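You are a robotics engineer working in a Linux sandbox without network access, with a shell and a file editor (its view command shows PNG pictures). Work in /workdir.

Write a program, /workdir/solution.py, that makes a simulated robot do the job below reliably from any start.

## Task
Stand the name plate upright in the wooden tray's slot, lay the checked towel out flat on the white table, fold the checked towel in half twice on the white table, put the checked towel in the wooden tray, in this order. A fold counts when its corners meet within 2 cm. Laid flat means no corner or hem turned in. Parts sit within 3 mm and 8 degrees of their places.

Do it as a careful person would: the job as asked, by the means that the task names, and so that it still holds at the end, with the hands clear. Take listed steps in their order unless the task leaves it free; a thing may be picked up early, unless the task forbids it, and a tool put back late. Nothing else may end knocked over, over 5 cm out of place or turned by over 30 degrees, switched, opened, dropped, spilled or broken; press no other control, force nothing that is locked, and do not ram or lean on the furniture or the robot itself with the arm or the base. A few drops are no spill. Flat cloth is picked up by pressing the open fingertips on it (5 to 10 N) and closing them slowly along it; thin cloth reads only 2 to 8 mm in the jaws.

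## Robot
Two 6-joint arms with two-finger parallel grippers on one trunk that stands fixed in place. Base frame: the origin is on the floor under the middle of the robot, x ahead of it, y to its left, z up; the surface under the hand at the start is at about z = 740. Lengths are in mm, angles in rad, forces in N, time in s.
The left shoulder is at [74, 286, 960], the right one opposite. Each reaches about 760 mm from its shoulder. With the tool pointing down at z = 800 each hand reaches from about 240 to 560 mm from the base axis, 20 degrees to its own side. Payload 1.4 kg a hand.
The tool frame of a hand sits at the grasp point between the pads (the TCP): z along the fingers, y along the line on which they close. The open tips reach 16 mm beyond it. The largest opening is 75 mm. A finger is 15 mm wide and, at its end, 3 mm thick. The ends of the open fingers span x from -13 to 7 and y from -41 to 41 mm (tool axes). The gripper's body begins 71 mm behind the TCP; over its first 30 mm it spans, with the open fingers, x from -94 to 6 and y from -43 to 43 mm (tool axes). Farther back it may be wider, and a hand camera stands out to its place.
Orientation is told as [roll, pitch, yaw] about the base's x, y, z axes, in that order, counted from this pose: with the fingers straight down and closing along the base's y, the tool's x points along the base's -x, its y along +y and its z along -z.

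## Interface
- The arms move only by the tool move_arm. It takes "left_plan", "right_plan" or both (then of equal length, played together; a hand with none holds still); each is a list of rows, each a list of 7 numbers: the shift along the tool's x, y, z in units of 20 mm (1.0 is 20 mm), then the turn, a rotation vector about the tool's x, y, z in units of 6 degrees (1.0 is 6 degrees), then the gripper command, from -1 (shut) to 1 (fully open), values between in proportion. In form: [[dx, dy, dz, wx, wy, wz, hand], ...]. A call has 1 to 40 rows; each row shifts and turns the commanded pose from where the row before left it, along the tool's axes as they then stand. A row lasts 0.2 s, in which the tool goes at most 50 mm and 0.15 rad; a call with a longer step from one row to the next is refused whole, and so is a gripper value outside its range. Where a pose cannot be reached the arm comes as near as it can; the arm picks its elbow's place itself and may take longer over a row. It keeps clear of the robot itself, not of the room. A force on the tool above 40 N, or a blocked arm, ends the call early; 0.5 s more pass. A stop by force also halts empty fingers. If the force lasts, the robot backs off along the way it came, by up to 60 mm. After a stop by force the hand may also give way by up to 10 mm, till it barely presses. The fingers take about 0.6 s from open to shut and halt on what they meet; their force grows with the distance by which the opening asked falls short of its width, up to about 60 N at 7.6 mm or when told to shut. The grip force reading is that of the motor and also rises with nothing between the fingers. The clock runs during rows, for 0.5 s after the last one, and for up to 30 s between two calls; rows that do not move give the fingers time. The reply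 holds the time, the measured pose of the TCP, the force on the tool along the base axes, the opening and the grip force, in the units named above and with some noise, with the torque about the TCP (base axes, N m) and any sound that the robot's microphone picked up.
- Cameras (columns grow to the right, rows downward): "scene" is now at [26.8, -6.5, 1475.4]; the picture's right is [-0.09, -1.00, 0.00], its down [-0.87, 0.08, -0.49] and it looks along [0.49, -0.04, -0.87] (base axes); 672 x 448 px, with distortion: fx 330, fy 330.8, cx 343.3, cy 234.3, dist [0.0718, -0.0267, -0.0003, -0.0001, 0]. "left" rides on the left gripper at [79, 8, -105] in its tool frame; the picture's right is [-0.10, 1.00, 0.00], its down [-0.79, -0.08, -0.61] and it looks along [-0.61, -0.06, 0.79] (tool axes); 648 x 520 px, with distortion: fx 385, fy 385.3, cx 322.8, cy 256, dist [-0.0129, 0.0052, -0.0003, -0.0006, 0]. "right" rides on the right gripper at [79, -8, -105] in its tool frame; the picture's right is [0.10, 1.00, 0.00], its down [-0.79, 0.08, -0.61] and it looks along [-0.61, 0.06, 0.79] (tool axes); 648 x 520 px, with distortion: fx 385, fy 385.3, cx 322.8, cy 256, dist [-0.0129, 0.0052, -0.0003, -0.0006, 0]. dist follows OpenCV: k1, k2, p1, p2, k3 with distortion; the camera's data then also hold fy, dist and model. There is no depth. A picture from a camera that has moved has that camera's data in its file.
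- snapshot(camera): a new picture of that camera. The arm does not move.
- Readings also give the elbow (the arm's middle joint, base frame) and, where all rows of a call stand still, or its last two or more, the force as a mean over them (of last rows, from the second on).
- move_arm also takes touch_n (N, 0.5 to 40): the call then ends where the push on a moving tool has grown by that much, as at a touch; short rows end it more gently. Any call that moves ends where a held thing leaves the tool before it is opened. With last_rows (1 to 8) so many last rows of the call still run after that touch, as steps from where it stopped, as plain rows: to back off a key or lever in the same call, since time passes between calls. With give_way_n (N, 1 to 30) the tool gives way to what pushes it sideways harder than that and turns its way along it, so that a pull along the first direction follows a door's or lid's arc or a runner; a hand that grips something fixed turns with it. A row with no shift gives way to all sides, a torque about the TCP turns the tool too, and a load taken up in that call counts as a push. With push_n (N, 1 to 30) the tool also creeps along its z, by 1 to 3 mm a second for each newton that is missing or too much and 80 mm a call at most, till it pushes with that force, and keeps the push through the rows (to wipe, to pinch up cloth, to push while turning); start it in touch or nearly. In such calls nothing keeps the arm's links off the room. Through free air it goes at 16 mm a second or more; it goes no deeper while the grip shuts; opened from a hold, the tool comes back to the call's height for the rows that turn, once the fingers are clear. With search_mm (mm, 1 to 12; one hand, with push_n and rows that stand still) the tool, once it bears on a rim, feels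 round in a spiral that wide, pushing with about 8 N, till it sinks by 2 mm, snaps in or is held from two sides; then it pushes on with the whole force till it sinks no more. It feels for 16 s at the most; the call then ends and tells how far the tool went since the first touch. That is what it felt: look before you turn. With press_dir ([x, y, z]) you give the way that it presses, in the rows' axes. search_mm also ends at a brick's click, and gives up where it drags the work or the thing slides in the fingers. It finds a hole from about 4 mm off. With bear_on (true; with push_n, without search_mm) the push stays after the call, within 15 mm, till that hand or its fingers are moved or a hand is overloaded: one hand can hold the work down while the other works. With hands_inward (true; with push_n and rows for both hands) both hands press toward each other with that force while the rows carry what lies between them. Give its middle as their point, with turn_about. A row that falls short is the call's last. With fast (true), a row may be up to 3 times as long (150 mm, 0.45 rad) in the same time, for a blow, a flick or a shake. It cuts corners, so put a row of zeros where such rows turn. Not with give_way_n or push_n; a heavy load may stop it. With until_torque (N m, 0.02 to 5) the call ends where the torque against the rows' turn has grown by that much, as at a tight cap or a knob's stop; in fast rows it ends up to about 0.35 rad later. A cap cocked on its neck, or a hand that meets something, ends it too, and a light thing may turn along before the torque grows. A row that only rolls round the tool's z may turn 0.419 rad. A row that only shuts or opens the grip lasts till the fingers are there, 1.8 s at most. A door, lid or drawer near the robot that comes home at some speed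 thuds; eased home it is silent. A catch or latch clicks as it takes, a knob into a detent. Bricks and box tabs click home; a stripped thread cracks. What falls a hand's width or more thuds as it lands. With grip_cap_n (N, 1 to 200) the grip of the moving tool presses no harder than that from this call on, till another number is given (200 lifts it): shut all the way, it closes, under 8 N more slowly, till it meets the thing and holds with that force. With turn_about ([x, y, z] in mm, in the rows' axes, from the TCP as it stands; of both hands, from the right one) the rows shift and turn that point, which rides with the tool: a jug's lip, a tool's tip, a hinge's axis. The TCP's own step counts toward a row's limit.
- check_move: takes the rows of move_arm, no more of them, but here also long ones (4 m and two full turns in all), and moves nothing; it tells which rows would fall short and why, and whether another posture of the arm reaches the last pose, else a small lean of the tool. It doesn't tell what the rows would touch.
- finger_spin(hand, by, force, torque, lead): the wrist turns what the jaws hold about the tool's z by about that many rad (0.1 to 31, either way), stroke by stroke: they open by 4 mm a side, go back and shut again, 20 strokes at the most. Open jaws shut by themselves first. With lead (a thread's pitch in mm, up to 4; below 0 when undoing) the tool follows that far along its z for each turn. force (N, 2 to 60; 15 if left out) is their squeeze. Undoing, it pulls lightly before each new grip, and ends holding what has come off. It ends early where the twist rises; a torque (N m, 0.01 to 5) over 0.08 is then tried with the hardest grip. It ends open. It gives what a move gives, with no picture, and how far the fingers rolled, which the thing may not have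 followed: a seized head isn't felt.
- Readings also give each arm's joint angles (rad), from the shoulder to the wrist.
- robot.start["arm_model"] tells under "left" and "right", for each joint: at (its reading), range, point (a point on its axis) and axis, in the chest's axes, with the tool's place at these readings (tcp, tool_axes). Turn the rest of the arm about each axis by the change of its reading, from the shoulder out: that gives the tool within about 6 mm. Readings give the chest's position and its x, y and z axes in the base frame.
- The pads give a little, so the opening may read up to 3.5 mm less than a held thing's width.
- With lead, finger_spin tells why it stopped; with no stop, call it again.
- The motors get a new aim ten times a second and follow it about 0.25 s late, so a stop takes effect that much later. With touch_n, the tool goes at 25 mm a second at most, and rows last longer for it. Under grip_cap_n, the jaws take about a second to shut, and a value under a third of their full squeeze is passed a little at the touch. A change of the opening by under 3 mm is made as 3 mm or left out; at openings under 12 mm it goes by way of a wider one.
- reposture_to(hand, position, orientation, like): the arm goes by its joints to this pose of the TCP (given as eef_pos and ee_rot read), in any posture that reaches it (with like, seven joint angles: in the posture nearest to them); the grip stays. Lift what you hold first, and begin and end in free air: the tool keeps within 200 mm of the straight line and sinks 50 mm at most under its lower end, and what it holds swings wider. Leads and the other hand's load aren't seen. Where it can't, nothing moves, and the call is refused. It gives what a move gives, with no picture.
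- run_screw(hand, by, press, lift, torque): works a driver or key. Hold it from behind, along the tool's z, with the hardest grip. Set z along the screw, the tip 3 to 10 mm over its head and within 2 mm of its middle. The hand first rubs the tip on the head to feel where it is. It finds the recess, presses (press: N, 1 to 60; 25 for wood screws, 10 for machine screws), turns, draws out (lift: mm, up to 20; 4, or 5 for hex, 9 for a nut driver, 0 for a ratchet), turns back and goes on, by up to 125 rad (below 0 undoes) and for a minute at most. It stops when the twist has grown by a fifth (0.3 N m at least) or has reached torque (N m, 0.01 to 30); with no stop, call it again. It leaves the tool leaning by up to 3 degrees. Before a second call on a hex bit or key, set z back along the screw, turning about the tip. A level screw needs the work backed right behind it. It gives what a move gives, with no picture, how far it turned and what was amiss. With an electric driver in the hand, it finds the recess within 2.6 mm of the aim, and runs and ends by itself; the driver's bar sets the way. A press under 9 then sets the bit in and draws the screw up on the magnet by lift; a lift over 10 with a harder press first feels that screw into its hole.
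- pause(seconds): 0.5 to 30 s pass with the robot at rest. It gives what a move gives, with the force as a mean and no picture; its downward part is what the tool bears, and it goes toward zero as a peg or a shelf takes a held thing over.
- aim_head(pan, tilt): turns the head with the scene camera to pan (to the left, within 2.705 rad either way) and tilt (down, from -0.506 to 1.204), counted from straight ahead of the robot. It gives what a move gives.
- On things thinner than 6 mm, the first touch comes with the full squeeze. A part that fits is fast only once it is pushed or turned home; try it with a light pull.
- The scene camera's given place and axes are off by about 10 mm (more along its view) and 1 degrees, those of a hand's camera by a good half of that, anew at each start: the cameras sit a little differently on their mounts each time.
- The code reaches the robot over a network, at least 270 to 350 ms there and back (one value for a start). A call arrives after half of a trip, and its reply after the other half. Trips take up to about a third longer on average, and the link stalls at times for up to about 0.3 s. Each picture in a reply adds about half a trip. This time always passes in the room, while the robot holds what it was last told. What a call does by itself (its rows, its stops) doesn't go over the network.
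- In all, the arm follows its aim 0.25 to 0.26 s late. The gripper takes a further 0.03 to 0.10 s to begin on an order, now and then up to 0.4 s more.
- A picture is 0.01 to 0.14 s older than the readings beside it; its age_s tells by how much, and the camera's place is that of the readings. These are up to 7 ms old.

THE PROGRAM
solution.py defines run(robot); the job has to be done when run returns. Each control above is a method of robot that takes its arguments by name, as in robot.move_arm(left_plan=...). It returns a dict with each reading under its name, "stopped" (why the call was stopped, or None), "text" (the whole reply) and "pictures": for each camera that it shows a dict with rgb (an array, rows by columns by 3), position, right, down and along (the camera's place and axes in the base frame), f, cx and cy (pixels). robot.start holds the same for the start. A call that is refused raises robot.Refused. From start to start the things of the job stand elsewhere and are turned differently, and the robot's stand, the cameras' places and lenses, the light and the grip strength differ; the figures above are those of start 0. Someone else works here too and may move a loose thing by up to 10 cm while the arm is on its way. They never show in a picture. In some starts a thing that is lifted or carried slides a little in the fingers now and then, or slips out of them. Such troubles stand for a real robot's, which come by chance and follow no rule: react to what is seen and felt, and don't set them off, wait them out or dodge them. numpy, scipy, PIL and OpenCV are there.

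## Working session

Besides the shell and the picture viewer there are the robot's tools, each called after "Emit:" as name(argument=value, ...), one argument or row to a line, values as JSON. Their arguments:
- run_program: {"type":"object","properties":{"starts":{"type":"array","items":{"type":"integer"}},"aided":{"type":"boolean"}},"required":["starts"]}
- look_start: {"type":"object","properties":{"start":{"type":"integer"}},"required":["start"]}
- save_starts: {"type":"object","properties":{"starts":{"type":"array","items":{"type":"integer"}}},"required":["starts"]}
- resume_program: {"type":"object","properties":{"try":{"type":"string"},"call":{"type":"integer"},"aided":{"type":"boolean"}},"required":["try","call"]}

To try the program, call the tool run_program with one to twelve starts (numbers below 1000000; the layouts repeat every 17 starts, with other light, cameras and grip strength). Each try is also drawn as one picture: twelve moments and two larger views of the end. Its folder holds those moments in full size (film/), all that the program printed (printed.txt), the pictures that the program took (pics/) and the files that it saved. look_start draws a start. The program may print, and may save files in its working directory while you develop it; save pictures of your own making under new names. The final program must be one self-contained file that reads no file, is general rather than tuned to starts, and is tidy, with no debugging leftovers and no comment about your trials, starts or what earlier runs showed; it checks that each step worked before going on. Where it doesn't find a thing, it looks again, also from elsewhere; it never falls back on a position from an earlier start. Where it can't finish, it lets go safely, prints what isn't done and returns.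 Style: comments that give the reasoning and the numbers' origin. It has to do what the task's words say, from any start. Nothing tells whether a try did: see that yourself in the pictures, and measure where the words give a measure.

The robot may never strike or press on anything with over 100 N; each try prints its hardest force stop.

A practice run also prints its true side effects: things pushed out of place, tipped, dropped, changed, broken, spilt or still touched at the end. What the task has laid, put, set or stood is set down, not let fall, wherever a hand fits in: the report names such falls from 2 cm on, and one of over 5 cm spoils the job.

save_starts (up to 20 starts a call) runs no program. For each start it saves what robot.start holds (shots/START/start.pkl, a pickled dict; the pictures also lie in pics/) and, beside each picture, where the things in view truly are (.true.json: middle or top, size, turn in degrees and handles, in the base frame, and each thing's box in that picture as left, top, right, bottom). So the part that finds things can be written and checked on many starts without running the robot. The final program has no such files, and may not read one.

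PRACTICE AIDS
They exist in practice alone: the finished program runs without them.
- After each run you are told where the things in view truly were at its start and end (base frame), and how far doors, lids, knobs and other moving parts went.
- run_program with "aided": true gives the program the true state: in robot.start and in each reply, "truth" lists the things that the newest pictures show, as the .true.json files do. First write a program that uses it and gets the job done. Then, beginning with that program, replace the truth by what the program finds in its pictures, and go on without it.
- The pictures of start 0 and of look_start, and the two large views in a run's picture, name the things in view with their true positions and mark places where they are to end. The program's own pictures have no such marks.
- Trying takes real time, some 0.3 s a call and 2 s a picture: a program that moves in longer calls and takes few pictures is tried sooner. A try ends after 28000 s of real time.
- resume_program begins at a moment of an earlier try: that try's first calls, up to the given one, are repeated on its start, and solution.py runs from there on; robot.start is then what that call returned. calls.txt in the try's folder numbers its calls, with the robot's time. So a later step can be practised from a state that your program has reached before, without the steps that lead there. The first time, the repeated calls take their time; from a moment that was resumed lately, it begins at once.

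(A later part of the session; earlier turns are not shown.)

View /workdir/tmp/a.png

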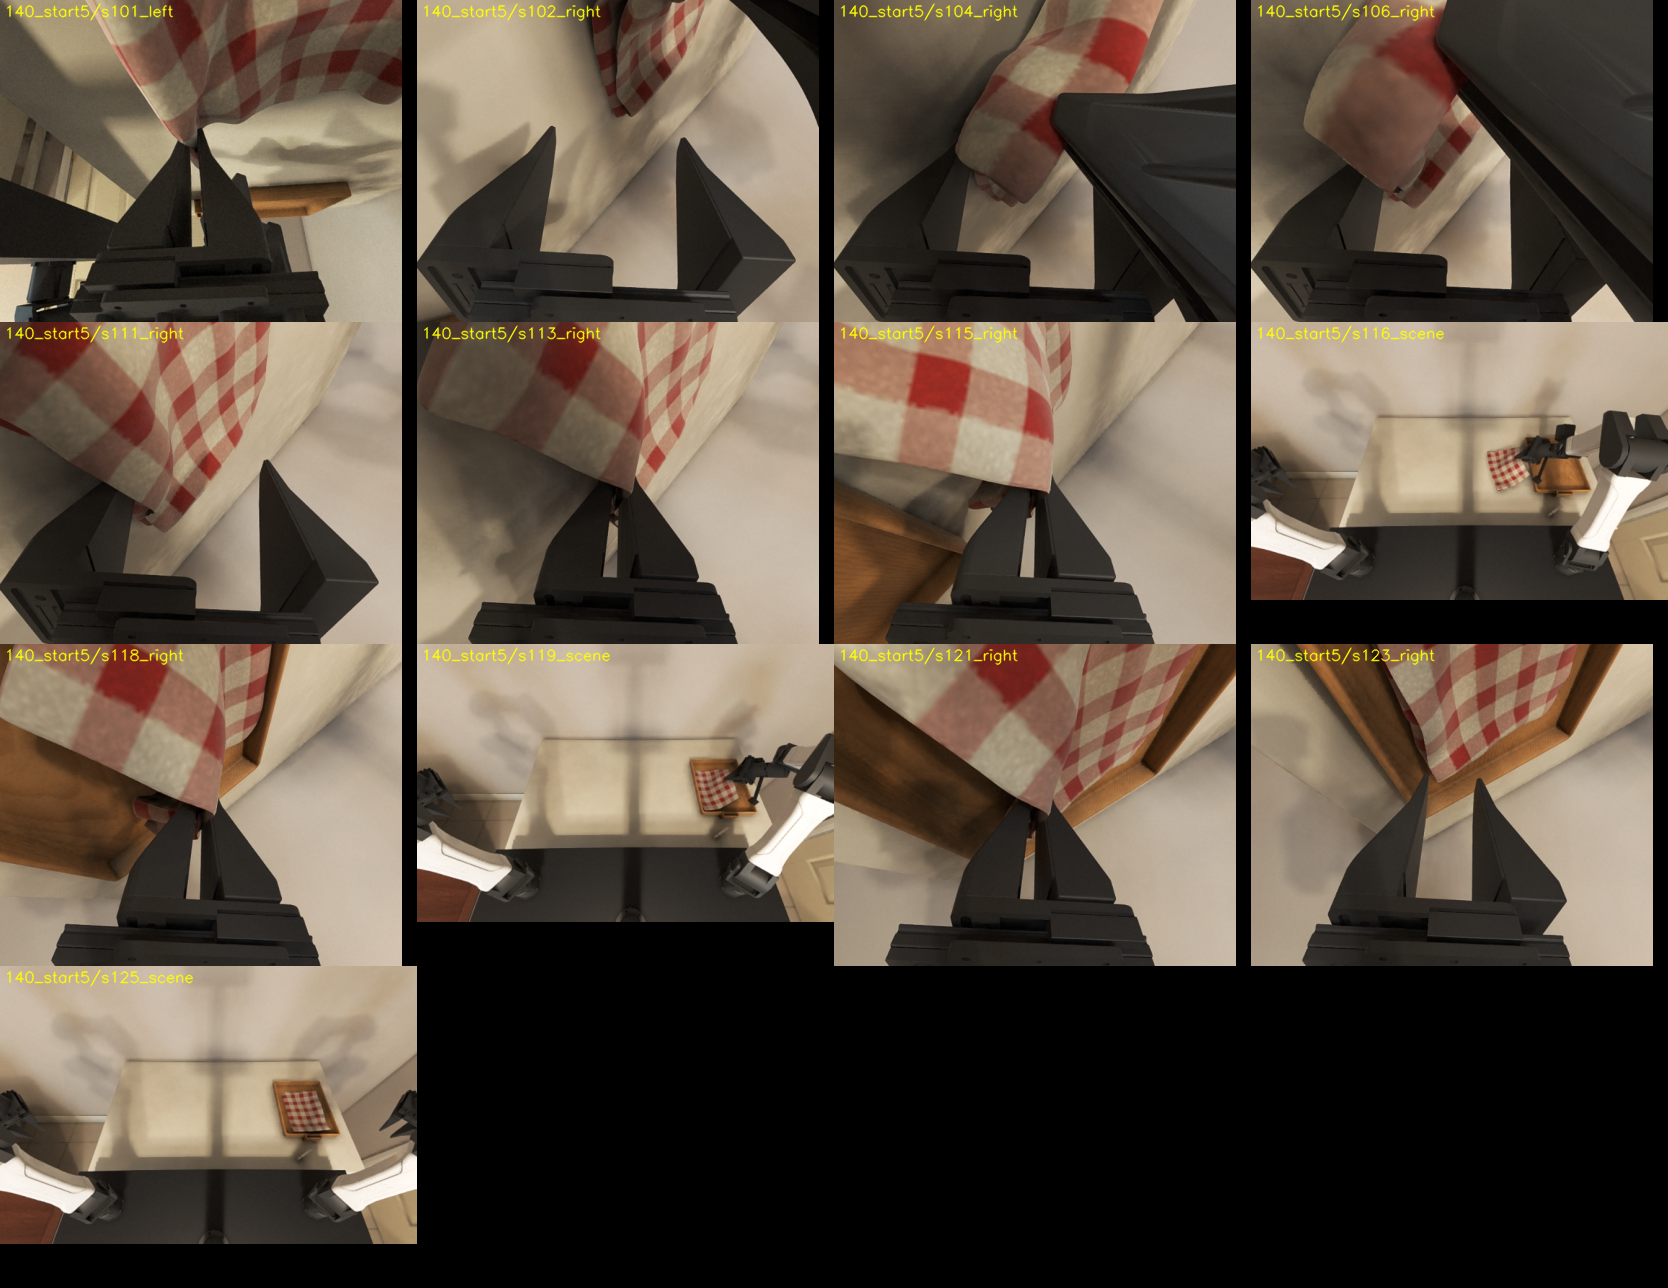

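```bash
cd /workdir; cat src/j_job.py; sed -n 1,60p src/b_tray.py
```

```text
# ---------------------------------------------------------------- the robot at the table

PRESS = 16.0               # the soft arm turns this overtravel into the 5 to 10 N that a pinch needs
HEAD_TILT = 1.05           # with the head straight, the scene camera then sees the whole table


class Station:
    """The robot with calibrated cameras, and where the tray stands."""

    def __init__(self, robot):
        self.robot, self.body = robot, Body(robot)
        self.tray = self.table = self.near = self.surveyed = None

    def park(self, hands=HANDS):
        """Beside the table's near corners the arms hide nothing from the scene camera."""
        goals = {h: (vec(250, SIDE[h] * 520, 980), tool_down(SIDE[h] * np.pi / 4)) for h in hands}
        goals = {h: goal for h, goal in goals.items() if norm(self.body.aim(h)[0] - goal[0]) > 15}
        if goals:
            self.body.move(goals, step=45, by_joints=True)
            self.body.settle(goals)

    def hand_view(self, hand, tip, yaw, lean=0.0):
        pose = self.body.arm[hand].reach(tip, np.radians(yaw), np.radians(lean))
        if pose is None:
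            return None
        self.body.move({hand: pose}, step=45, by_joints=True, grip=1.0)
        return self.body.look(hand)

    def head_view(self, pan=0.0):
        self.robot.aim_head(pan=float(pan), tilt=HEAD_TILT)
        return self.body.look("scene")

    def find_tray(self):
        """With the head straight first, then turned to either side."""
        for pan in (0.0, -0.6, 0.6, -0.3):
            view = self.head_view(pan)
            tray = tray_pose(view)
            if tray is not None:
                return tray, view
        raise Trouble("the wooden tray is not to be seen")

    def survey(self):
        """Shows the tray to all three cameras and calibrates them on it. Turning the head brings the
        tray to the part of the scene picture where the towel will be."""
        self.park()
        for _ in range(3):
            tray, first = self.find_tray()
            x, y, side = tray[0], tray[1], np.sign(tray[1])
            self.near = "left" if side > 0 else "right"
            far = OTHER[self.near]
            views = [first] + [self.head_view(heading(tray) + side * turn) for turn in (-0.1, 0.45)]
            self.robot.aim_head(pan=0.0, tilt=HEAD_TILT)
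            views += [self.hand_view(far, vec(min(x - 110, 380), side * min(abs(y) - 340, 40), 880), 0),   # for the fingertips
                      self.hand_view(far, vec(min(x - 130, 370), side * min(abs(y) - 170, 130), 1020), side * 50, 10),
                      self.hand_view(far, vec(min(x - 20, 450), side * min(abs(y) - 220, 130), 980), side * 90, 15)]
            self.park([far])
            views += [self.hand_view(self.near, vec(x - 110, y - side * 300, 880), -side * 10),
                      self.hand_view(self.near, vec(x - 80, y - side * 50, 930), side * 90),
                      self.hand_view(self.near, vec(x - 130, y, 840), 0, -15),
                      self.hand_view(self.near, vec(x - 130, y, 950), 0)]
            self.park([self.near])
            if norm((self.find_tray()[0] - tray) * (1, 1, 150)) > 5:
                continue                                    # it was moved meanwhile
            self.surveyed = [view for view in views if view is not None], tray
            self.tray, agreeing = calibrate(self.body, *self.surveyed)
            if len(agreeing) >= 6 and len(set(agreeing)) == 3:
                self.table = find_table(self.body.correct(first), self.tray)
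                return
        raise Trouble("the cameras do not agree on the tray")

    def look_at_table(self, holding=()):
        """The table from above, with the free hands out of the way. The tray may have been moved."""
        self.park([hand for hand in HANDS if hand not in holding])
        view = self.body.look("scene")
        tray = None if holding else tray_pose(view)
        if tray is not None:
            self.tray = tray
        return Top(view, self.table, self.tray)

    def feel_table(self):
        """A pinch needs both fingertips level within a degree, which the cameras alone don't give. So
        each hand bears on the bare table with one fingertip and then the other, in two directions."""
        body, touches = self.body, []
        for hand in HANDS:
            base = body.arm[hand].base[:2]
            for _ in range(3):
                spots = self.look_at_table().bare(70)
                spots = spots[(np.linalg.norm(spots - base, axis=1) < 450) & (spots[:, 0] > 280)]
                if not len(spots):
                    break
                spot = spots[np.linalg.norm(spots - vec(420, SIDE[hand] * 150), axis=1).argmin()]
                felt = []
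                for yaw in (0.0, -SIDE[hand] * np.pi / 2):
                    for side in (-1, 1):
                        R = tool_down(yaw, 0.0, side * np.radians(-5))
                        p = at_height(spot, TABLE_Z) - TIP * R[:, 2]
                        if side < 0:
                            body.move({hand: (p + 45 * UP, R)}, by_joints=True, grip=1.0)
                        body.move({hand: [(p + 12 * UP, R)] * (side < 0) + [(p - PRESS * UP, R)]}, step=9, rest=2)
                        felt.append((hand, side, body.reading(hand)))
                    body.move({hand: (p + 60 * UP, R)}, step=20)
                if np.linalg.norm(self.look_at_table().bare(50) - spot, axis=1).min() < 5:    # and it still is bare
                    touches += felt
                    break
        calibrate(body, *self.surveyed, touches)

    def clear(self, hand, poses, grip):
        """Whether the arm passes these poses without meeting a limit or the robot's stand."""
        if min(self.body.arm[hand].margin(*pose) for pose in poses) < 0.1:
            return False
        rows, (p0, R0) = [], self.body.told[hand]
        for p, R in (self.body.arm[hand].read(*pose) for pose in poses):
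            rows.append([float(v) for v in np.r_[R0.T @ (p - p0) / ROW_MM, rotvec(R0.T @ R) / ROW_RAD, grip]])
            p0, R0 = p, R
        return "fall short" not in self.robot.check_move(**{hand + "_plan": rows})["text"]


# ---------------------------------------------------------------- step 1: the name plate

SURE = 0.55                # the lettering scores 0.7 to 0.9, other things under 0.4
PAD = vec(-3, 0, 8)        # the middle of the pads' last 16 mm, tool axes
PLATE_GRIP = vec(0, 0, 16)     # 12 mm under the top edge: the fingertips stay above the slot's box
SPARE = vec(3, 0, 0)           # room for the last corrections


class PlateWork:
    """The plate is held by its two narrow edges: so the hand gets to it even under the stand's
    overhang, and its camera sees the plate's foot and the slot together."""

    def __init__(self, station):
        self.station, self.body, self.hand = station, station.body, station.near

    def run(self):
        plate = None
        for _ in range(5):
            held, plate = self.pick_up(plate or self.search()), None
            if held is None:
                continue
            if abs(held[1][0, 2]) > np.sin(np.radians(19)):
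                plate = self.stand_down(held)       # the camera sees it edge-on: take it anew in the open
            elif self.insert(held):
                return
        raise Trouble("the name plate does not stand in its slot")

    def search(self):
        """Looks along the strip before the tray, then along the rest of the table."""
        x, y, side = self.station.tray[0], self.station.tray[1], SIDE[self.hand]
        for back, aside in ((110, 110), (110, 20), (110, -70), (150, 60), (150, -30), (60, 200), (150, 200),
                            (110, -160), (0, 110), (0, 200), (110, 300), (0, 300), (110, 400), (0, 400)):
            view = self.station.hand_view(self.hand, vec(max(x - back, 270), y - side * aside, 865), side * 90)
            score, plate = (0, None) if view is None else Lettering(view).find()
            if score > SURE:
                facing_ahead = self.body.arm[self.hand].reach(self.body.tip(self.hand) + 10 * UP, 0.0, -0.2)
                self.body.move({self.hand: facing_ahead}, by_joints=True)
                return plate
        raise Trouble("the name plate is not to be seen")

    def pose_at(self, plate, lean, away, up):
        """The grasp pose with that lean (degrees), shifted away from the robot and up; None if the
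        arm can't get there."""
        yaw = wrap(heading(plate[1][:, 1]) - self.station.tray[2], np.pi) + self.station.tray[2]
        R = tool_down(yaw, np.radians(lean))
        p = plate[0] + plate[1] @ PLATE_GRIP - R @ PAD + vec(away, 0, up)
        way = [p + vec(50, 0, 30), p - 30 * R[:, 2] - SPARE, p - SPARE]
        return (p, R) if self.station.clear(self.hand, [(point, R) for point in way], 1.0) else None

    def look_closely(self, plate):
        """From the robot's side or, where the stand is in the way, from behind."""
        for option in ((-15, 10, 37), (-39, 64, 30), (0, 0, 38)):
            pose = self.pose_at(plate, *option)
            if pose is not None:
                way = [(pose[0] + (40, 0, 20), pose[1])] if norm(self.body.aim(self.hand)[0] - pose[0]) > 70 else []
                self.body.move({self.hand: way + [pose]}, step=30, by_joints=True, rest=1)
                score, seen = Lettering(self.body.look(self.hand)).find()
                print("hover %.2f" % score, seen and seen[0] - plate[0])
                if score > SURE:
                    return seen
        return None

    def shift(self, by, **options):
        p, R = self.body.aim(self.hand)
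        self.body.move({self.hand: (p + by, R)}, **options)

    def pick_up(self, plate):
        """Returns the plate's pose in tool axes, or None if it isn't in the hand."""
        body, hand = self.body, self.hand
        for _ in range(3):                          # till two looks agree: the plate may be moved meanwhile
            before, plate = plate, self.look_closely(plate)
            if plate is None:
                self.shift(vec(40, 0, 25))
                return None
            if norm(plate[0] - before[0]) < 10:
                break
        # Leaning the hand away from the robot, and taking the plate lower, keeps it clear of the stand.
        options = (-15, 0, 0), (-15, 4, 0), (-33, 0, -8), (-39, 4, -16), (-5, 0, 0), (10, 0, 0)
        poses = (self.pose_at(plate, *option) for option in options)
        p, R = next((pose for pose in poses if pose is not None), (None, None))
        if p is None:
            raise Trouble("the name plate is out of reach")
        body.approach(hand, (p, R), -R[:, 2], (36, 27, 0))
        body.jaws([hand], opening(2 * PLATE_HALF[0] - 10), rows=8)
        body.jaws([hand], -1.0, rows=1, rest=1)
        p, R = body.pose(hand)
        held = R.T @ (plate[0] - p) * (1, 0, 1), R.T @ plate[1]
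        if not self.holding():
            body.jaws([hand], 1.0)
        self.shift(-42 * R[:, 2], step=12)
        if not self.holding():
            self.shift(vec(40, 0, 20))
            return None
        return held

    def holding(self):
        return abs(self.body.width(self.hand) - 2 * PLATE_HALF[0] + 1.5) < 4

    def carry_pose(self, held, foot, yaw):
        """The hand's pose that holds the plate upright across yaw, with its foot's middle at foot."""
        across = heading((self.body.pose(self.hand)[1] @ held[1])[:, 1])
        R = rot(UP * (across + wrap(yaw - across, np.pi) - np.pi / 2)) @ held[1].T
        return foot + PLATE_HALF[2] * UP - R @ held[0], R

    def let_go(self):
        """Stops pressing, opens, and draws the fingers out along their length."""
        (p, R), (aim, _) = self.body.pose(self.hand), self.body.aim(self.hand)
        self.shift((p - aim) * (1, 1, 0.7))
        self.body.jaws([self.hand], 1.0)
        self.shift(-45 * R[:, 2], step=15)

    def stand_down(self, held):
        """Stands the plate on the table in front of the slot and returns its pose."""
        tray = self.station.tray
        foot = np.r_[out_of(tray, (BOX_X - 38, 0)), TABLE_Z]
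        goal = self.carry_pose(held, foot, tray[2])
        self.body.move({self.hand: (goal[0] + 38 * UP, goal[1])}, step=15)
        self.body.approach(self.hand, goal, UP, (12, 6, -7))
        self.let_go()
        return standing_plate(*foot[:2], tray[2] - np.pi / 2)

    def sight(self, held):
        """Holds the plate just behind the slot, where one picture shows both: the camera's errors then
        cancel. Returns the plate's pose in the hand and the slot's, or None for the slot."""
        body, hand, tray = self.body, self.hand, self.station.tray
        mouth = np.r_[out_of(tray, (BOX_X, 0)), BOX_Z]
        for behind in (36, 44):
            body.move({hand: self.carry_pose(held, mouth + behind * along(tray[2]) + 14 * UP, tray[2])}, step=20, rest=1)
            view = body.look(hand)
            p, R = view.tool
            plate, slot = find_held_plate(view, (p + R @ held[0], R @ held[1])), find_slot(view, tray)
            print("slot", slot and (slot[0] - mouth, np.degrees(slot[1] - tray[2]).round(1)), "plate", plate and (R.T @ (plate[0] - p) - held[0], np.degrees(rotvec(held[1].T @ R.T @ plate[1]))))
            if plate is not None:
                held = R.T @ (plate[0] - p), R.T @ plate[1]
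                if slot is not None:
                    break
        return held, slot

    def enter(self, held, slot):
        """Lowers the plate into the slot; True if it is in. From 9 mm on it can't topple any more,
        and pulling it out askew could lift the light tray."""
        body, hand = self.body, self.hand
        goal = self.carry_pose(held, *slot)
        body.move({hand: (goal[0] + 17 * UP, goal[1])}, step=12)
        body.approach(hand, goal, UP, (12, 8, 4))
        print("off", body.pose(hand)[0] - goal[0])

        def depth():
            return goal[0][2] - body.pose(hand)[0][2]

        # The soft arm turns 8 mm of overtravel into about 4 N: light enough to slide the foot about on the rim.
        self.shift(-12 * UP, step=3, rest=1)
        p, R = body.aim(hand)
        print("depth %.1f" % depth())
        for aside in (0, 3.5, -3.5):
            if depth() < 4:
                sweep = [(p + rot(UP * slot[1]) @ vec(ahead, aside, 0), R) for ahead in (-5, 5, 0)]
                body.move({hand: sweep}, step=1.2, rest=1)
                print("sweep %.1f" % depth())
        if depth() >= 4:
            self.shift(-(SLOT_DEPTH - 2) * UP, step=4, rest=1)
        print("in %.1f" % depth())
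        return depth() > 9

    def insert(self, held):
        body, hand = self.body, self.hand
        for _ in range(5):
            held, slot = self.sight(held)
            if not self.holding():
                return False
            if slot is None:                          # the tray has been moved
                self.shift(80 * UP)
                self.station.park([hand])
                self.station.tray = self.station.find_tray()[0]
                body.move({hand: self.carry_pose(held, at_height(self.station.tray, 880) - (110, 0, 0),
                                                 self.station.tray[2])}, by_joints=True)
            elif self.enter(held, slot):
                self.let_go()
                return self.seated(slot)
            else:
                body.move({hand: self.carry_pose(held, slot[0] + 16 * UP, slot[1])}, step=8)
        raise Trouble("the name plate does not go into the slot")

    def seated(self, slot):
        """The lettering must show where it is when the plate stands on the slot's floor."""
        def pose_of(x, y, yaw):
            return vec(x, y, slot[0][2] - SLOT_DEPTH + PLATE_HALF[2]), rot(UP * yaw)

        lettering = Lettering(self.body.look(self.hand))
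        score, plate = lettering.refine(pose_of, np.r_[slot[0][:2], slot[1] - np.pi / 2])
        print("seated %.2f" % score, plate[0] - slot[0])
        return score > SURE and norm((plate[0] - slot[0])[:2]) < 6


# ---------------------------------------------------------------- the tray, and calibration on it

# Tray frame: origin in the middle of its floor, the slot's box on the -x wall. Sizes as measured.
TRAY_HALF, RIM_Z, TRAY_FLOOR = vec(145, 112.5), 770.0, 746.0
BOX_X, BOX_HALF, BOX_Z = -153.5, vec(8.8, 33), 770.5
SLOT_HALF, SLOT_DEPTH = vec(4.75, 28.75), 24.5
SQUARE = np.array([(1, 1), (1, -1), (-1, -1), (-1, 1)])
CAMERA_SPREAD = vec(6, 6, 8, 0.011, 0.011, 0.011)     # a hand camera's stated error: mm, rad
TOE = vec(0, 41, TIP)        # the outer edge of a fully open fingertip
APEX = vec(6, 1.2, TIP)      # the fingertip's corner that the hand camera sees; y counts from the pad


def into(frame, points):
    """Table points in a frame (x, y, yaw)."""
    return (np.asarray(points)[..., :2] - frame[:2]) @ rot(UP * frame[2])[:2, :2]


def out_of(frame, points):
    return np.asarray(points, float) @ rot(UP * frame[2])[:2, :2].T + frame[:2]


def tray_miss(view, rays, tray):
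    """By how many pixels these rays (camera axes) pass outside the tray: two boxes with rounded edges."""
    d = rays @ view.R.T
    fall = np.maximum(-d[:, 2], 0.05)
    run = d[:, :2] @ rot(UP * tray[2])[:2, :2]
    misses = []
    for centre, half, top, corner, bevel, foot in ((0, TRAY_HALF, RIM_Z, 8.5, 3.5, 2.0),
                                                   (BOX_X, BOX_HALF, BOX_Z, 2.5, 1.0, 0.0)):
        depth = (view.p[2] - np.linspace(TABLE_Z + bevel, top - bevel, 6)[:, None]) / fall
        points = into(tray, view.p + depth[..., None] * d) - vec(centre, 0)
        beyond = np.abs(points) - half + corner
        out = np.maximum(beyond, 0)
        length = np.linalg.norm(out, axis=-1)
        level = length + np.minimum(beyond.max(-1), 0) - corner + bevel + np.linspace(foot, 0, 6)[:, None]
        slant = (np.sign(points) * out * run).sum(-1) / np.maximum(length, 1e-6)
        misses.append(((level * fall / np.hypot(fall, slant) - bevel) / depth).min(0))
    return np.minimum(*misses) * view.K[0, 0]


def wood_outline(view, near=None):
    """Pixels on the tray's outline, or None. Its wood is about 0.45 yellower than the table."""
    red, yellow = view.hues()
    blue = view.rgb[..., 2]
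    pale = np.median(yellow[blue >= np.percentile(blue, 85)])
    labels, _ = ndimage.label(ndimage.binary_opening((yellow > pale + 0.3) & (red < 1.0), iterations=2))
    expected = np.zeros(red.shape, np.uint8)
    if near is not None:
        rim = np.c_[out_of(near, TRAY_HALF * SQUARE), [RIM_Z] * 4]
        cv2.fillConvexPoly(expected, view.project(rim).clip(-5000, 5000).astype(np.int32), 1)
        expected = cv2.dilate(expected, np.ones((41, 41), np.uint8))
    best, most = None, 0.0
    for k in np.flatnonzero(np.bincount(labels.ravel())[1:] > 1500) + 1:
        rows, columns = np.nonzero(labels == k)
        if near is None:        # a patch of the tray's size, within reach
            points = view.on_level(np.c_[columns, rows][::7], RIM_Z)[:, :2]
            centre = np.median(points, 0)
            fits = 250 < centre[0] < 800 and np.percentile(np.linalg.norm(points - centre, axis=1), 90) < norm(TRAY_HALF) + 20
```

```bash
cd /workdir; sed -n 60,170p src/b_tray.py; cat src/c_plate.py; cat tools/pk.py
```

```text
            fits = 250 < centre[0] < 800 and np.percentile(np.linalg.norm(points - centre, axis=1), 90) < norm(TRAY_HALF) + 20
        else:
            fits = expected[rows, columns].mean() > 0.5
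        if fits and len(rows) > most:
            best, most = labels == k, len(rows)
    if best is None:
        return None
    grown = ndimage.binary_dilation(best, iterations=6)
    around = ndimage.binary_dilation(grown, iterations=6) & ~grown
    level = 0.5 * (np.median(yellow[best]) + np.median(yellow[around & (blue >= np.median(blue[around]))]))
    grown = ndimage.binary_dilation(ndimage.binary_closing(best, iterations=8), iterations=14)
    wood = ndimage.binary_opening(grown & (yellow > level))
    contours = cv2.findContours(wood.astype(np.uint8), cv2.RETR_EXTERNAL, cv2.CHAIN_APPROX_NONE)[0]
    pixels = max(contours, key=len)[:, 0]
    pixels = pixels[~view.hidden()[pixels[:, 1], pixels[:, 0]]]
    pixels = pixels[view.inside(pixels, 4)].astype(float)
    return pixels[::max(len(pixels) // 150, 1)] if len(pixels) > 60 else None


def apexes(view, width):
    p, R = view.tool
    return np.array([p + R @ vec(APEX[0], side * (width / 2 + APEX[1]), APEX[2]) for side in (-1, 1)])


def find_fingertips(views):
    """The pixels of the fully open fingers' tops: only the fingers are dark in all of a hand's views."""
    view = views[0]
    grey = cv2.GaussianBlur(np.max([v.rgb[..., 0] for v in views], 0).astype(np.float32), (0, 0), 0.8)
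    ratio = grey / np.maximum(cv2.morphologyEx(grey, cv2.MORPH_CLOSE, np.ones((1, 91), np.uint8)), 1)
    tops = []
    for u, v in view.project(apexes(view, OPEN_MM)).astype(int):
        window = ratio[v - 60:v + 60, u - 70:u + 70]
        labels, _ = ndimage.label(window < 0.5 * (1 + np.percentile(window, 4)))
        rows, columns = np.nonzero(labels == np.bincount(labels.ravel(), (labels > 0).ravel() / window.ravel()).argmax())
        tops.append((columns[rows <= rows.min() + 2].mean() + u - 70, rows.min() + v - 60))
    return np.array(tops)


def camera_rays(view, pixels):
    return view.rays(pixels) @ view.R


def tray_pose(view, near=None):
    """The tray's (x, y, yaw) from one view, or None. The box tells its two ends apart."""
    pixels = wood_outline(view, near)
    if pixels is None:
        return None
    rays = camera_rays(view, pixels)
    points = view.on_level(pixels, RIM_Z)[:, :2]
    guesses = [near] if near is not None else [np.r_[0.5 * (points.min(0) + points.max(0)), yaw]
                                               for yaw in np.arange(-4, 4) * np.pi / 4]
    # The fourth unknown is a margin in pixels: an uncalibrated camera shows the tray too large or small.
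    fit = min((optimize.least_squares(lambda t: tray_miss(view, rays, t[:3]) - t[3], np.r_[guess, 0], loss="soft_l1",
                                      x_scale=[1, 1, 0.01, 1]) for guess in guesses), key=lambda r: r.cost)
    return np.r_[fit.x[:2], wrap(fit.x[2])] if np.median(np.abs(fit.fun)) < 1.5 and abs(fit.x[3]) < 7 else None


def calibrate(body, views, tray, touches=()):
    """Finds the tray's pose, the cameras' mounts and the wrists' offsets together, so that every view
    shows the same tray. The priors are the stated errors of the cameras and of the readings. Also
    returns the camera of each view that agrees. touches: (hand, side, reading) for each time that
    the open fingertip on that side bore on the table."""
    body.mount = {camera: np.zeros(6) for camera in body.mount}
    own = {hand: [body.correct(view) for view in views if view.camera == hand] for hand in HANDS}
    tips = {hand: find_fingertips(own[hand]) for hand in HANDS}

    def tip_misses(hand):
        view = body.correct(own[hand][0])
        return (view.project(apexes(view, OPEN_MM)) - tips[hand]).ravel() / 1.5

    # First the fingertips alone, to know which part of each picture the fingers hide.
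    for hand in HANDS:
        def mount_misses(x):
            body.mount[hand] = x * CAMERA_SPREAD
            return np.r_[x, tip_misses(hand)]
        mount_misses(optimize.least_squares(mount_misses, np.zeros(6)).x)
    outlines = [(view, wood_outline(body.correct(view), tray)) for view in views]
    outlines = [(view, camera_rays(view, pixels)) for view, pixels in outlines if pixels is not None]
    cameras = list(body.mount)
    spread = np.r_[100, 100, 1, [0.4] * 3, 10, 10, 14, [0.018] * 3,
                   CAMERA_SPREAD, CAMERA_SPREAD, [0.008, 0.008, 0.008, 0.03, 0.04, 0.08] * 2]

    def residuals(x, soft):
        values = x * spread
        for k, camera in enumerate(cameras):
            body.mount[camera] = values[6 + 6 * k:12 + 6 * k]
        for k, hand in enumerate(HANDS):
            body.arm[hand].error = values[24 + 6 * k:30 + 6 * k]
        parts = [x]
        for view, rays in outlines:
            # The outline's pixels lie about 0.8 inside the edge; values[3:6] adjust this to each camera's blur.
            miss = tray_miss(body.correct(view), rays, tray + values[:3]) + 0.8 - values[3 + cameras.index(view.camera)]
            parts.append(miss / (1 + (miss / soft) ** 2) ** 0.35 * (0.6 if view.camera == "scene" else 0.25))
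        for hand, side, reading in touches:
            p, R = body.arm[hand].true(*reading)
            parts.append([((p + R @ (TOE * (1, side, 1)))[2] - TABLE_Z) / 0.15])
        return np.concatenate(parts + [tip_misses(hand) for hand in HANDS])

    x = np.zeros(len(spread))
    for soft in (30.0, 4.0, 1.5):
        x = optimize.least_squares(residuals, x, args=(soft,), max_nfev=12).x
    residuals(x, 1.5)
    tray = tray + (x * spread)[:3]
    return tray, [view.camera for view, rays in outlines if np.median(np.abs(tray_miss(view, rays, tray))) < 3]


# ---------------------------------------------------------------- seeing the name plate

# Plate axes: x along the lettering of the face toward -y, z up. Its pose is (middle, axes).
PLATE_HALF = vec(28, 4, 28)
LETTERING = ("######...####..#...##...#######.##......####",     # one sign a mm, on both faces
             "######..##..##.##..##..####.....##.....##..#",
             "..##...##....####..##..####.....##.....##...",
             "..##...##....##.#.####.#.######.##......###.",
             "..##...##....##.###..###.##.....##........##",
             "..##...##....##.###..###.##.....##.........#",
             "..##....##..##..###..###.##.....##....##..##",
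             "..##.....####....#....#..######.######.####.")
LETTERING_UP = 10.5        # its middle above the plate's middle


def sample(image, pixels):
    pixels = np.asarray(pixels, np.float32)
    flat = pixels.reshape(-1, pixels.shape[-2], 2)
    return cv2.remap(image, flat[..., 0], flat[..., 1], cv2.INTER_LINEAR,
                     borderMode=cv2.BORDER_REPLICATE).reshape(pixels.shape[:-1])


def likeness(a, b):
    """Normalised correlation along the last axis."""
    a, b = a - a.mean(-1, keepdims=True), b - b.mean(-1, keepdims=True)
    return (a * b).sum(-1) / np.sqrt((a * a).sum(-1) * (b * b).sum(-1) + 1e-9)


def standing_plate(x, y, yaw):
    return vec(x, y, TABLE_Z + PLATE_HALF[2]), rot(UP * yaw)


def lettering_middle(plate):
    return plate[0] + plate[1] @ vec(0, -PLATE_HALF[1], LETTERING_UP)


class Lettering:
    """Matches the red lettering in one view; the cream plate itself hardly differs from the table."""

    def __init__(self, view):
        self.view = view
        red, yellow = view.hues(0.6)
        # Wood and lamplight are yellowish as well as reddish, the print is only red.
        tint = red - 0.5 * yellow
        ground = cv2.medianBlur(np.clip(tint * 200 + 60, 0, 255).astype(np.uint8), 27) / 200 - 0.3
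        usable = (ground < 0.2) & (cv2.blur(view.rgb[..., 0], (9, 9)) > 35) & ~view.hidden()
        self.wood = ((red > 0.33) & (yellow > 0.4) & ~view.hidden()).astype(np.float32)
        self.tint = np.where(usable, tint - ground, 0).astype(np.float32)
        self.pattern = np.pad([[sign == "#" for sign in row] for row in LETTERING], ((9, 9), (5, 5))).astype(np.float32)
        up, right = np.mgrid[12.5:-13:-1, -26.5:27]
        self.points = np.stack([right, 0 * right - PLATE_HALF[1], up + LETTERING_UP], -1).reshape(-1, 3)

    def score(self, plate):
        to_camera = self.view.p - lettering_middle(plate)
        facing = -plate[1][:, 1] @ unit(to_camera)
        pixels = self.view.project(plate[0] + self.points @ plate[1].T)
        if facing < 0.08 or norm(to_camera) > 380 or not self.view.inside(pixels, -3).all():
            return 0.0
        pixel_mm = norm(to_camera) / self.view.K[0, 0]
        expected = cv2.GaussianBlur(self.pattern, (0, 0), 1.3 * pixel_mm, sigmaY=min(1.3 * pixel_mm / facing, 4.0))
        seen = sample(self.tint, pixels)
        # The print raises the tint by 0.2 or more; coloured shadows and joints stay far below.
        strength = min(seen.std() / expected.std() / 0.2, 1.0)
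        return float(likeness(seen, expected.ravel()) * strength * (1 - sample(self.wood, pixels).mean()))

    def refine(self, pose_of, start):
        steps = np.vstack([np.zeros(3), np.diag([2.0, 2.0, 0.08])])
        fit = optimize.minimize(lambda x: -self.score(pose_of(*x)), start, method="Nelder-Mead",
                                options=dict(initial_simplex=start + steps, xatol=0.05, fatol=0.002, maxfev=120))
        return -fit.fun, pose_of(*fit.x)

    def spots(self):
        """Pixels where there is more red than round about, the reddest first."""
        blurred = cv2.GaussianBlur(self.tint[:330], (0, 0), 9)
        rows, columns = np.nonzero((blurred == ndimage.maximum_filter(blurred, 81)) & (blurred > 0.008))
        order = np.argsort(-blurred[rows, columns])[:5]
        return np.c_[columns, rows][order].astype(float)

    def find(self):
        """The best match as (score, pose) for a plate that stands on the table."""
        best = 0.0, None
        for pixel in self.spots():
            spot = self.view.on_level(pixel, TABLE_Z + PLATE_HALF[2] + LETTERING_UP)
            starts = [np.r_[(spot + rot(UP * yaw) @ vec(slide, PLATE_HALF[1], 0))[:2], yaw]
                      for yaw in np.radians(np.arange(0, 360, 10)) for slide in range(-18, 19, 3)]
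            starts.sort(key=lambda x: -self.score(standing_plate(*x)))
            best = max([best] + [self.refine(standing_plate, x) for x in starts[:4]], key=lambda found: found[0])
        return best


def plate_corners(plate):
    signs = np.array([(a, b, c) for a in (-1, 1) for b in (-1, 1) for c in (-1, 1)])
    return plate[0] + (signs * PLATE_HALF) @ plate[1].T


def fit_outline(view, image, corners_of, spread, reaches):
    """Draws the outline of a convex thing to the edges where image falls off outward. corners_of
    gives its corners for a change of pose; spread is the change to be expected. Returns the change
    and the share of the outline that lies on a clear edge."""
    x = np.zeros(len(spread))
    for reach in reaches:
        start = view.project(corners_of(x * spread))
        hull = cv2.convexHull(start.astype(np.float32), returnPoints=False).ravel()
        ends, shares = [], []
        for a, b in zip(hull, np.roll(hull, -1)):
            length = norm(start[b] - start[a])
            shares += list(np.arange(3, length - 2, 2.0) / length)
            ends += [(a, b)] * (len(shares) - len(ends))
        (a, b), shares = np.array(ends).T, np.array(shares)[:, None]
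        points = start[a] + shares * (start[b] - start[a])
        normals = (start[b] - start[a])[:, ::-1] * (1, -1) / np.linalg.norm(start[b] - start[a], axis=1)[:, None]
        offsets = np.arange(-reach - 1, reach + 1.01, 0.25)
        profiles = sample(image, points[:, None] + offsets[:, None] * normals[:, None])
        falls = ndimage.uniform_filter1d(profiles[:, :-8] - profiles[:, 8:], 3, axis=1)
        edges = offsets[4:-4][falls.argmax(1)]
        weights = np.clip(falls.max(1) / 0.2, 0, 1) * view.inside(points, 3)

        def residuals(x):
            now = view.project(corners_of(x * spread))
            moved = ((now[a] + shares * (now[b] - now[a]) - points) * normals).sum(1)
            return np.r_[0.5 * weights * (moved - edges), x]

        fit = optimize.least_squares(residuals, x, loss="soft_l1", f_scale=0.1 * reach)
        x = fit.x
    return x * spread, float(np.mean((np.abs(fit.fun[:len(edges)]) < 0.6) & (weights > 0.6)))


def find_slot(view, tray):
    """The middle of the slot's dark mouth and the tray's yaw, or None."""
    def corners_of(change):
        frame = np.r_[out_of(tray, (BOX_X, 0)) + change[:2], tray[2] + change[3]]
        return np.c_[out_of(frame, SLOT_HALF * SQUARE), [BOX_Z + change[2]] * 4]

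    red = cv2.GaussianBlur(view.rgb[..., 0].astype(np.float32), (0, 0), 0.8)
    around = view.project(corners_of(np.zeros(4))).mean(0) + np.mgrid[-70:71:3, -30:31:3].T.reshape(-1, 2)
    image = -red / np.percentile(sample(red, around), 70)
    change, share = fit_outline(view, image, corners_of, vec(4, 4, 3, 0.04), (14, 8, 4, 2))
    return (corners_of(change).mean(0), tray[2] + change[3]) if share > 0.7 else None


def find_held_plate(view, guess):
    """The pose of the plate in the jaws, seen against the wood, which reflects little blue; or None."""
    def pose_of(change):
        return guess[0] + guess[1] @ change[:3], guess[1] @ rot(change[3:])

    blue = cv2.GaussianBlur(view.rgb[..., 2].astype(np.float32), (0, 0), 0.8)
    yellow = view.hues()[1]
    wood = np.median(blue[yellow > np.percentile(yellow, 70)])
    image = np.minimum(blue / wood, 2.2) / 2
    change, share = fit_outline(view, image, lambda change: plate_corners(pose_of(change)),
                                vec(1.5, 3, 4, 0.08, 0.03, 0.06), (24, 14, 8, 4, 2))
    return pose_of(change) if share > 0.6 else None
import sys,pickle,glob,cv2,numpy as np
sys.path.insert(0,'/workdir/tools')
from mont import mont
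def load(f):
    r=pickle.load(open(f,'rb')); r['pic']['rgb']=cv2.imdecode(np.frombuffer(r['png'],np.uint8),1)[:,:,::-1].copy(); return r
def thing(r,name):
    for t in r['truth'] or []:
        if t['name']==name: return t
if __name__=='__main__':
    out,cols,scale=sys.argv[1],int(sys.argv[2]),float(sys.argv[3]); fs=sys.argv[4:]
    cv2.imwrite(out,mont([load(f)['pic']['rgb'][:,:,::-1].copy() for f in fs],cols,scale,[f[5:][-34:-4] for f in fs]))
```

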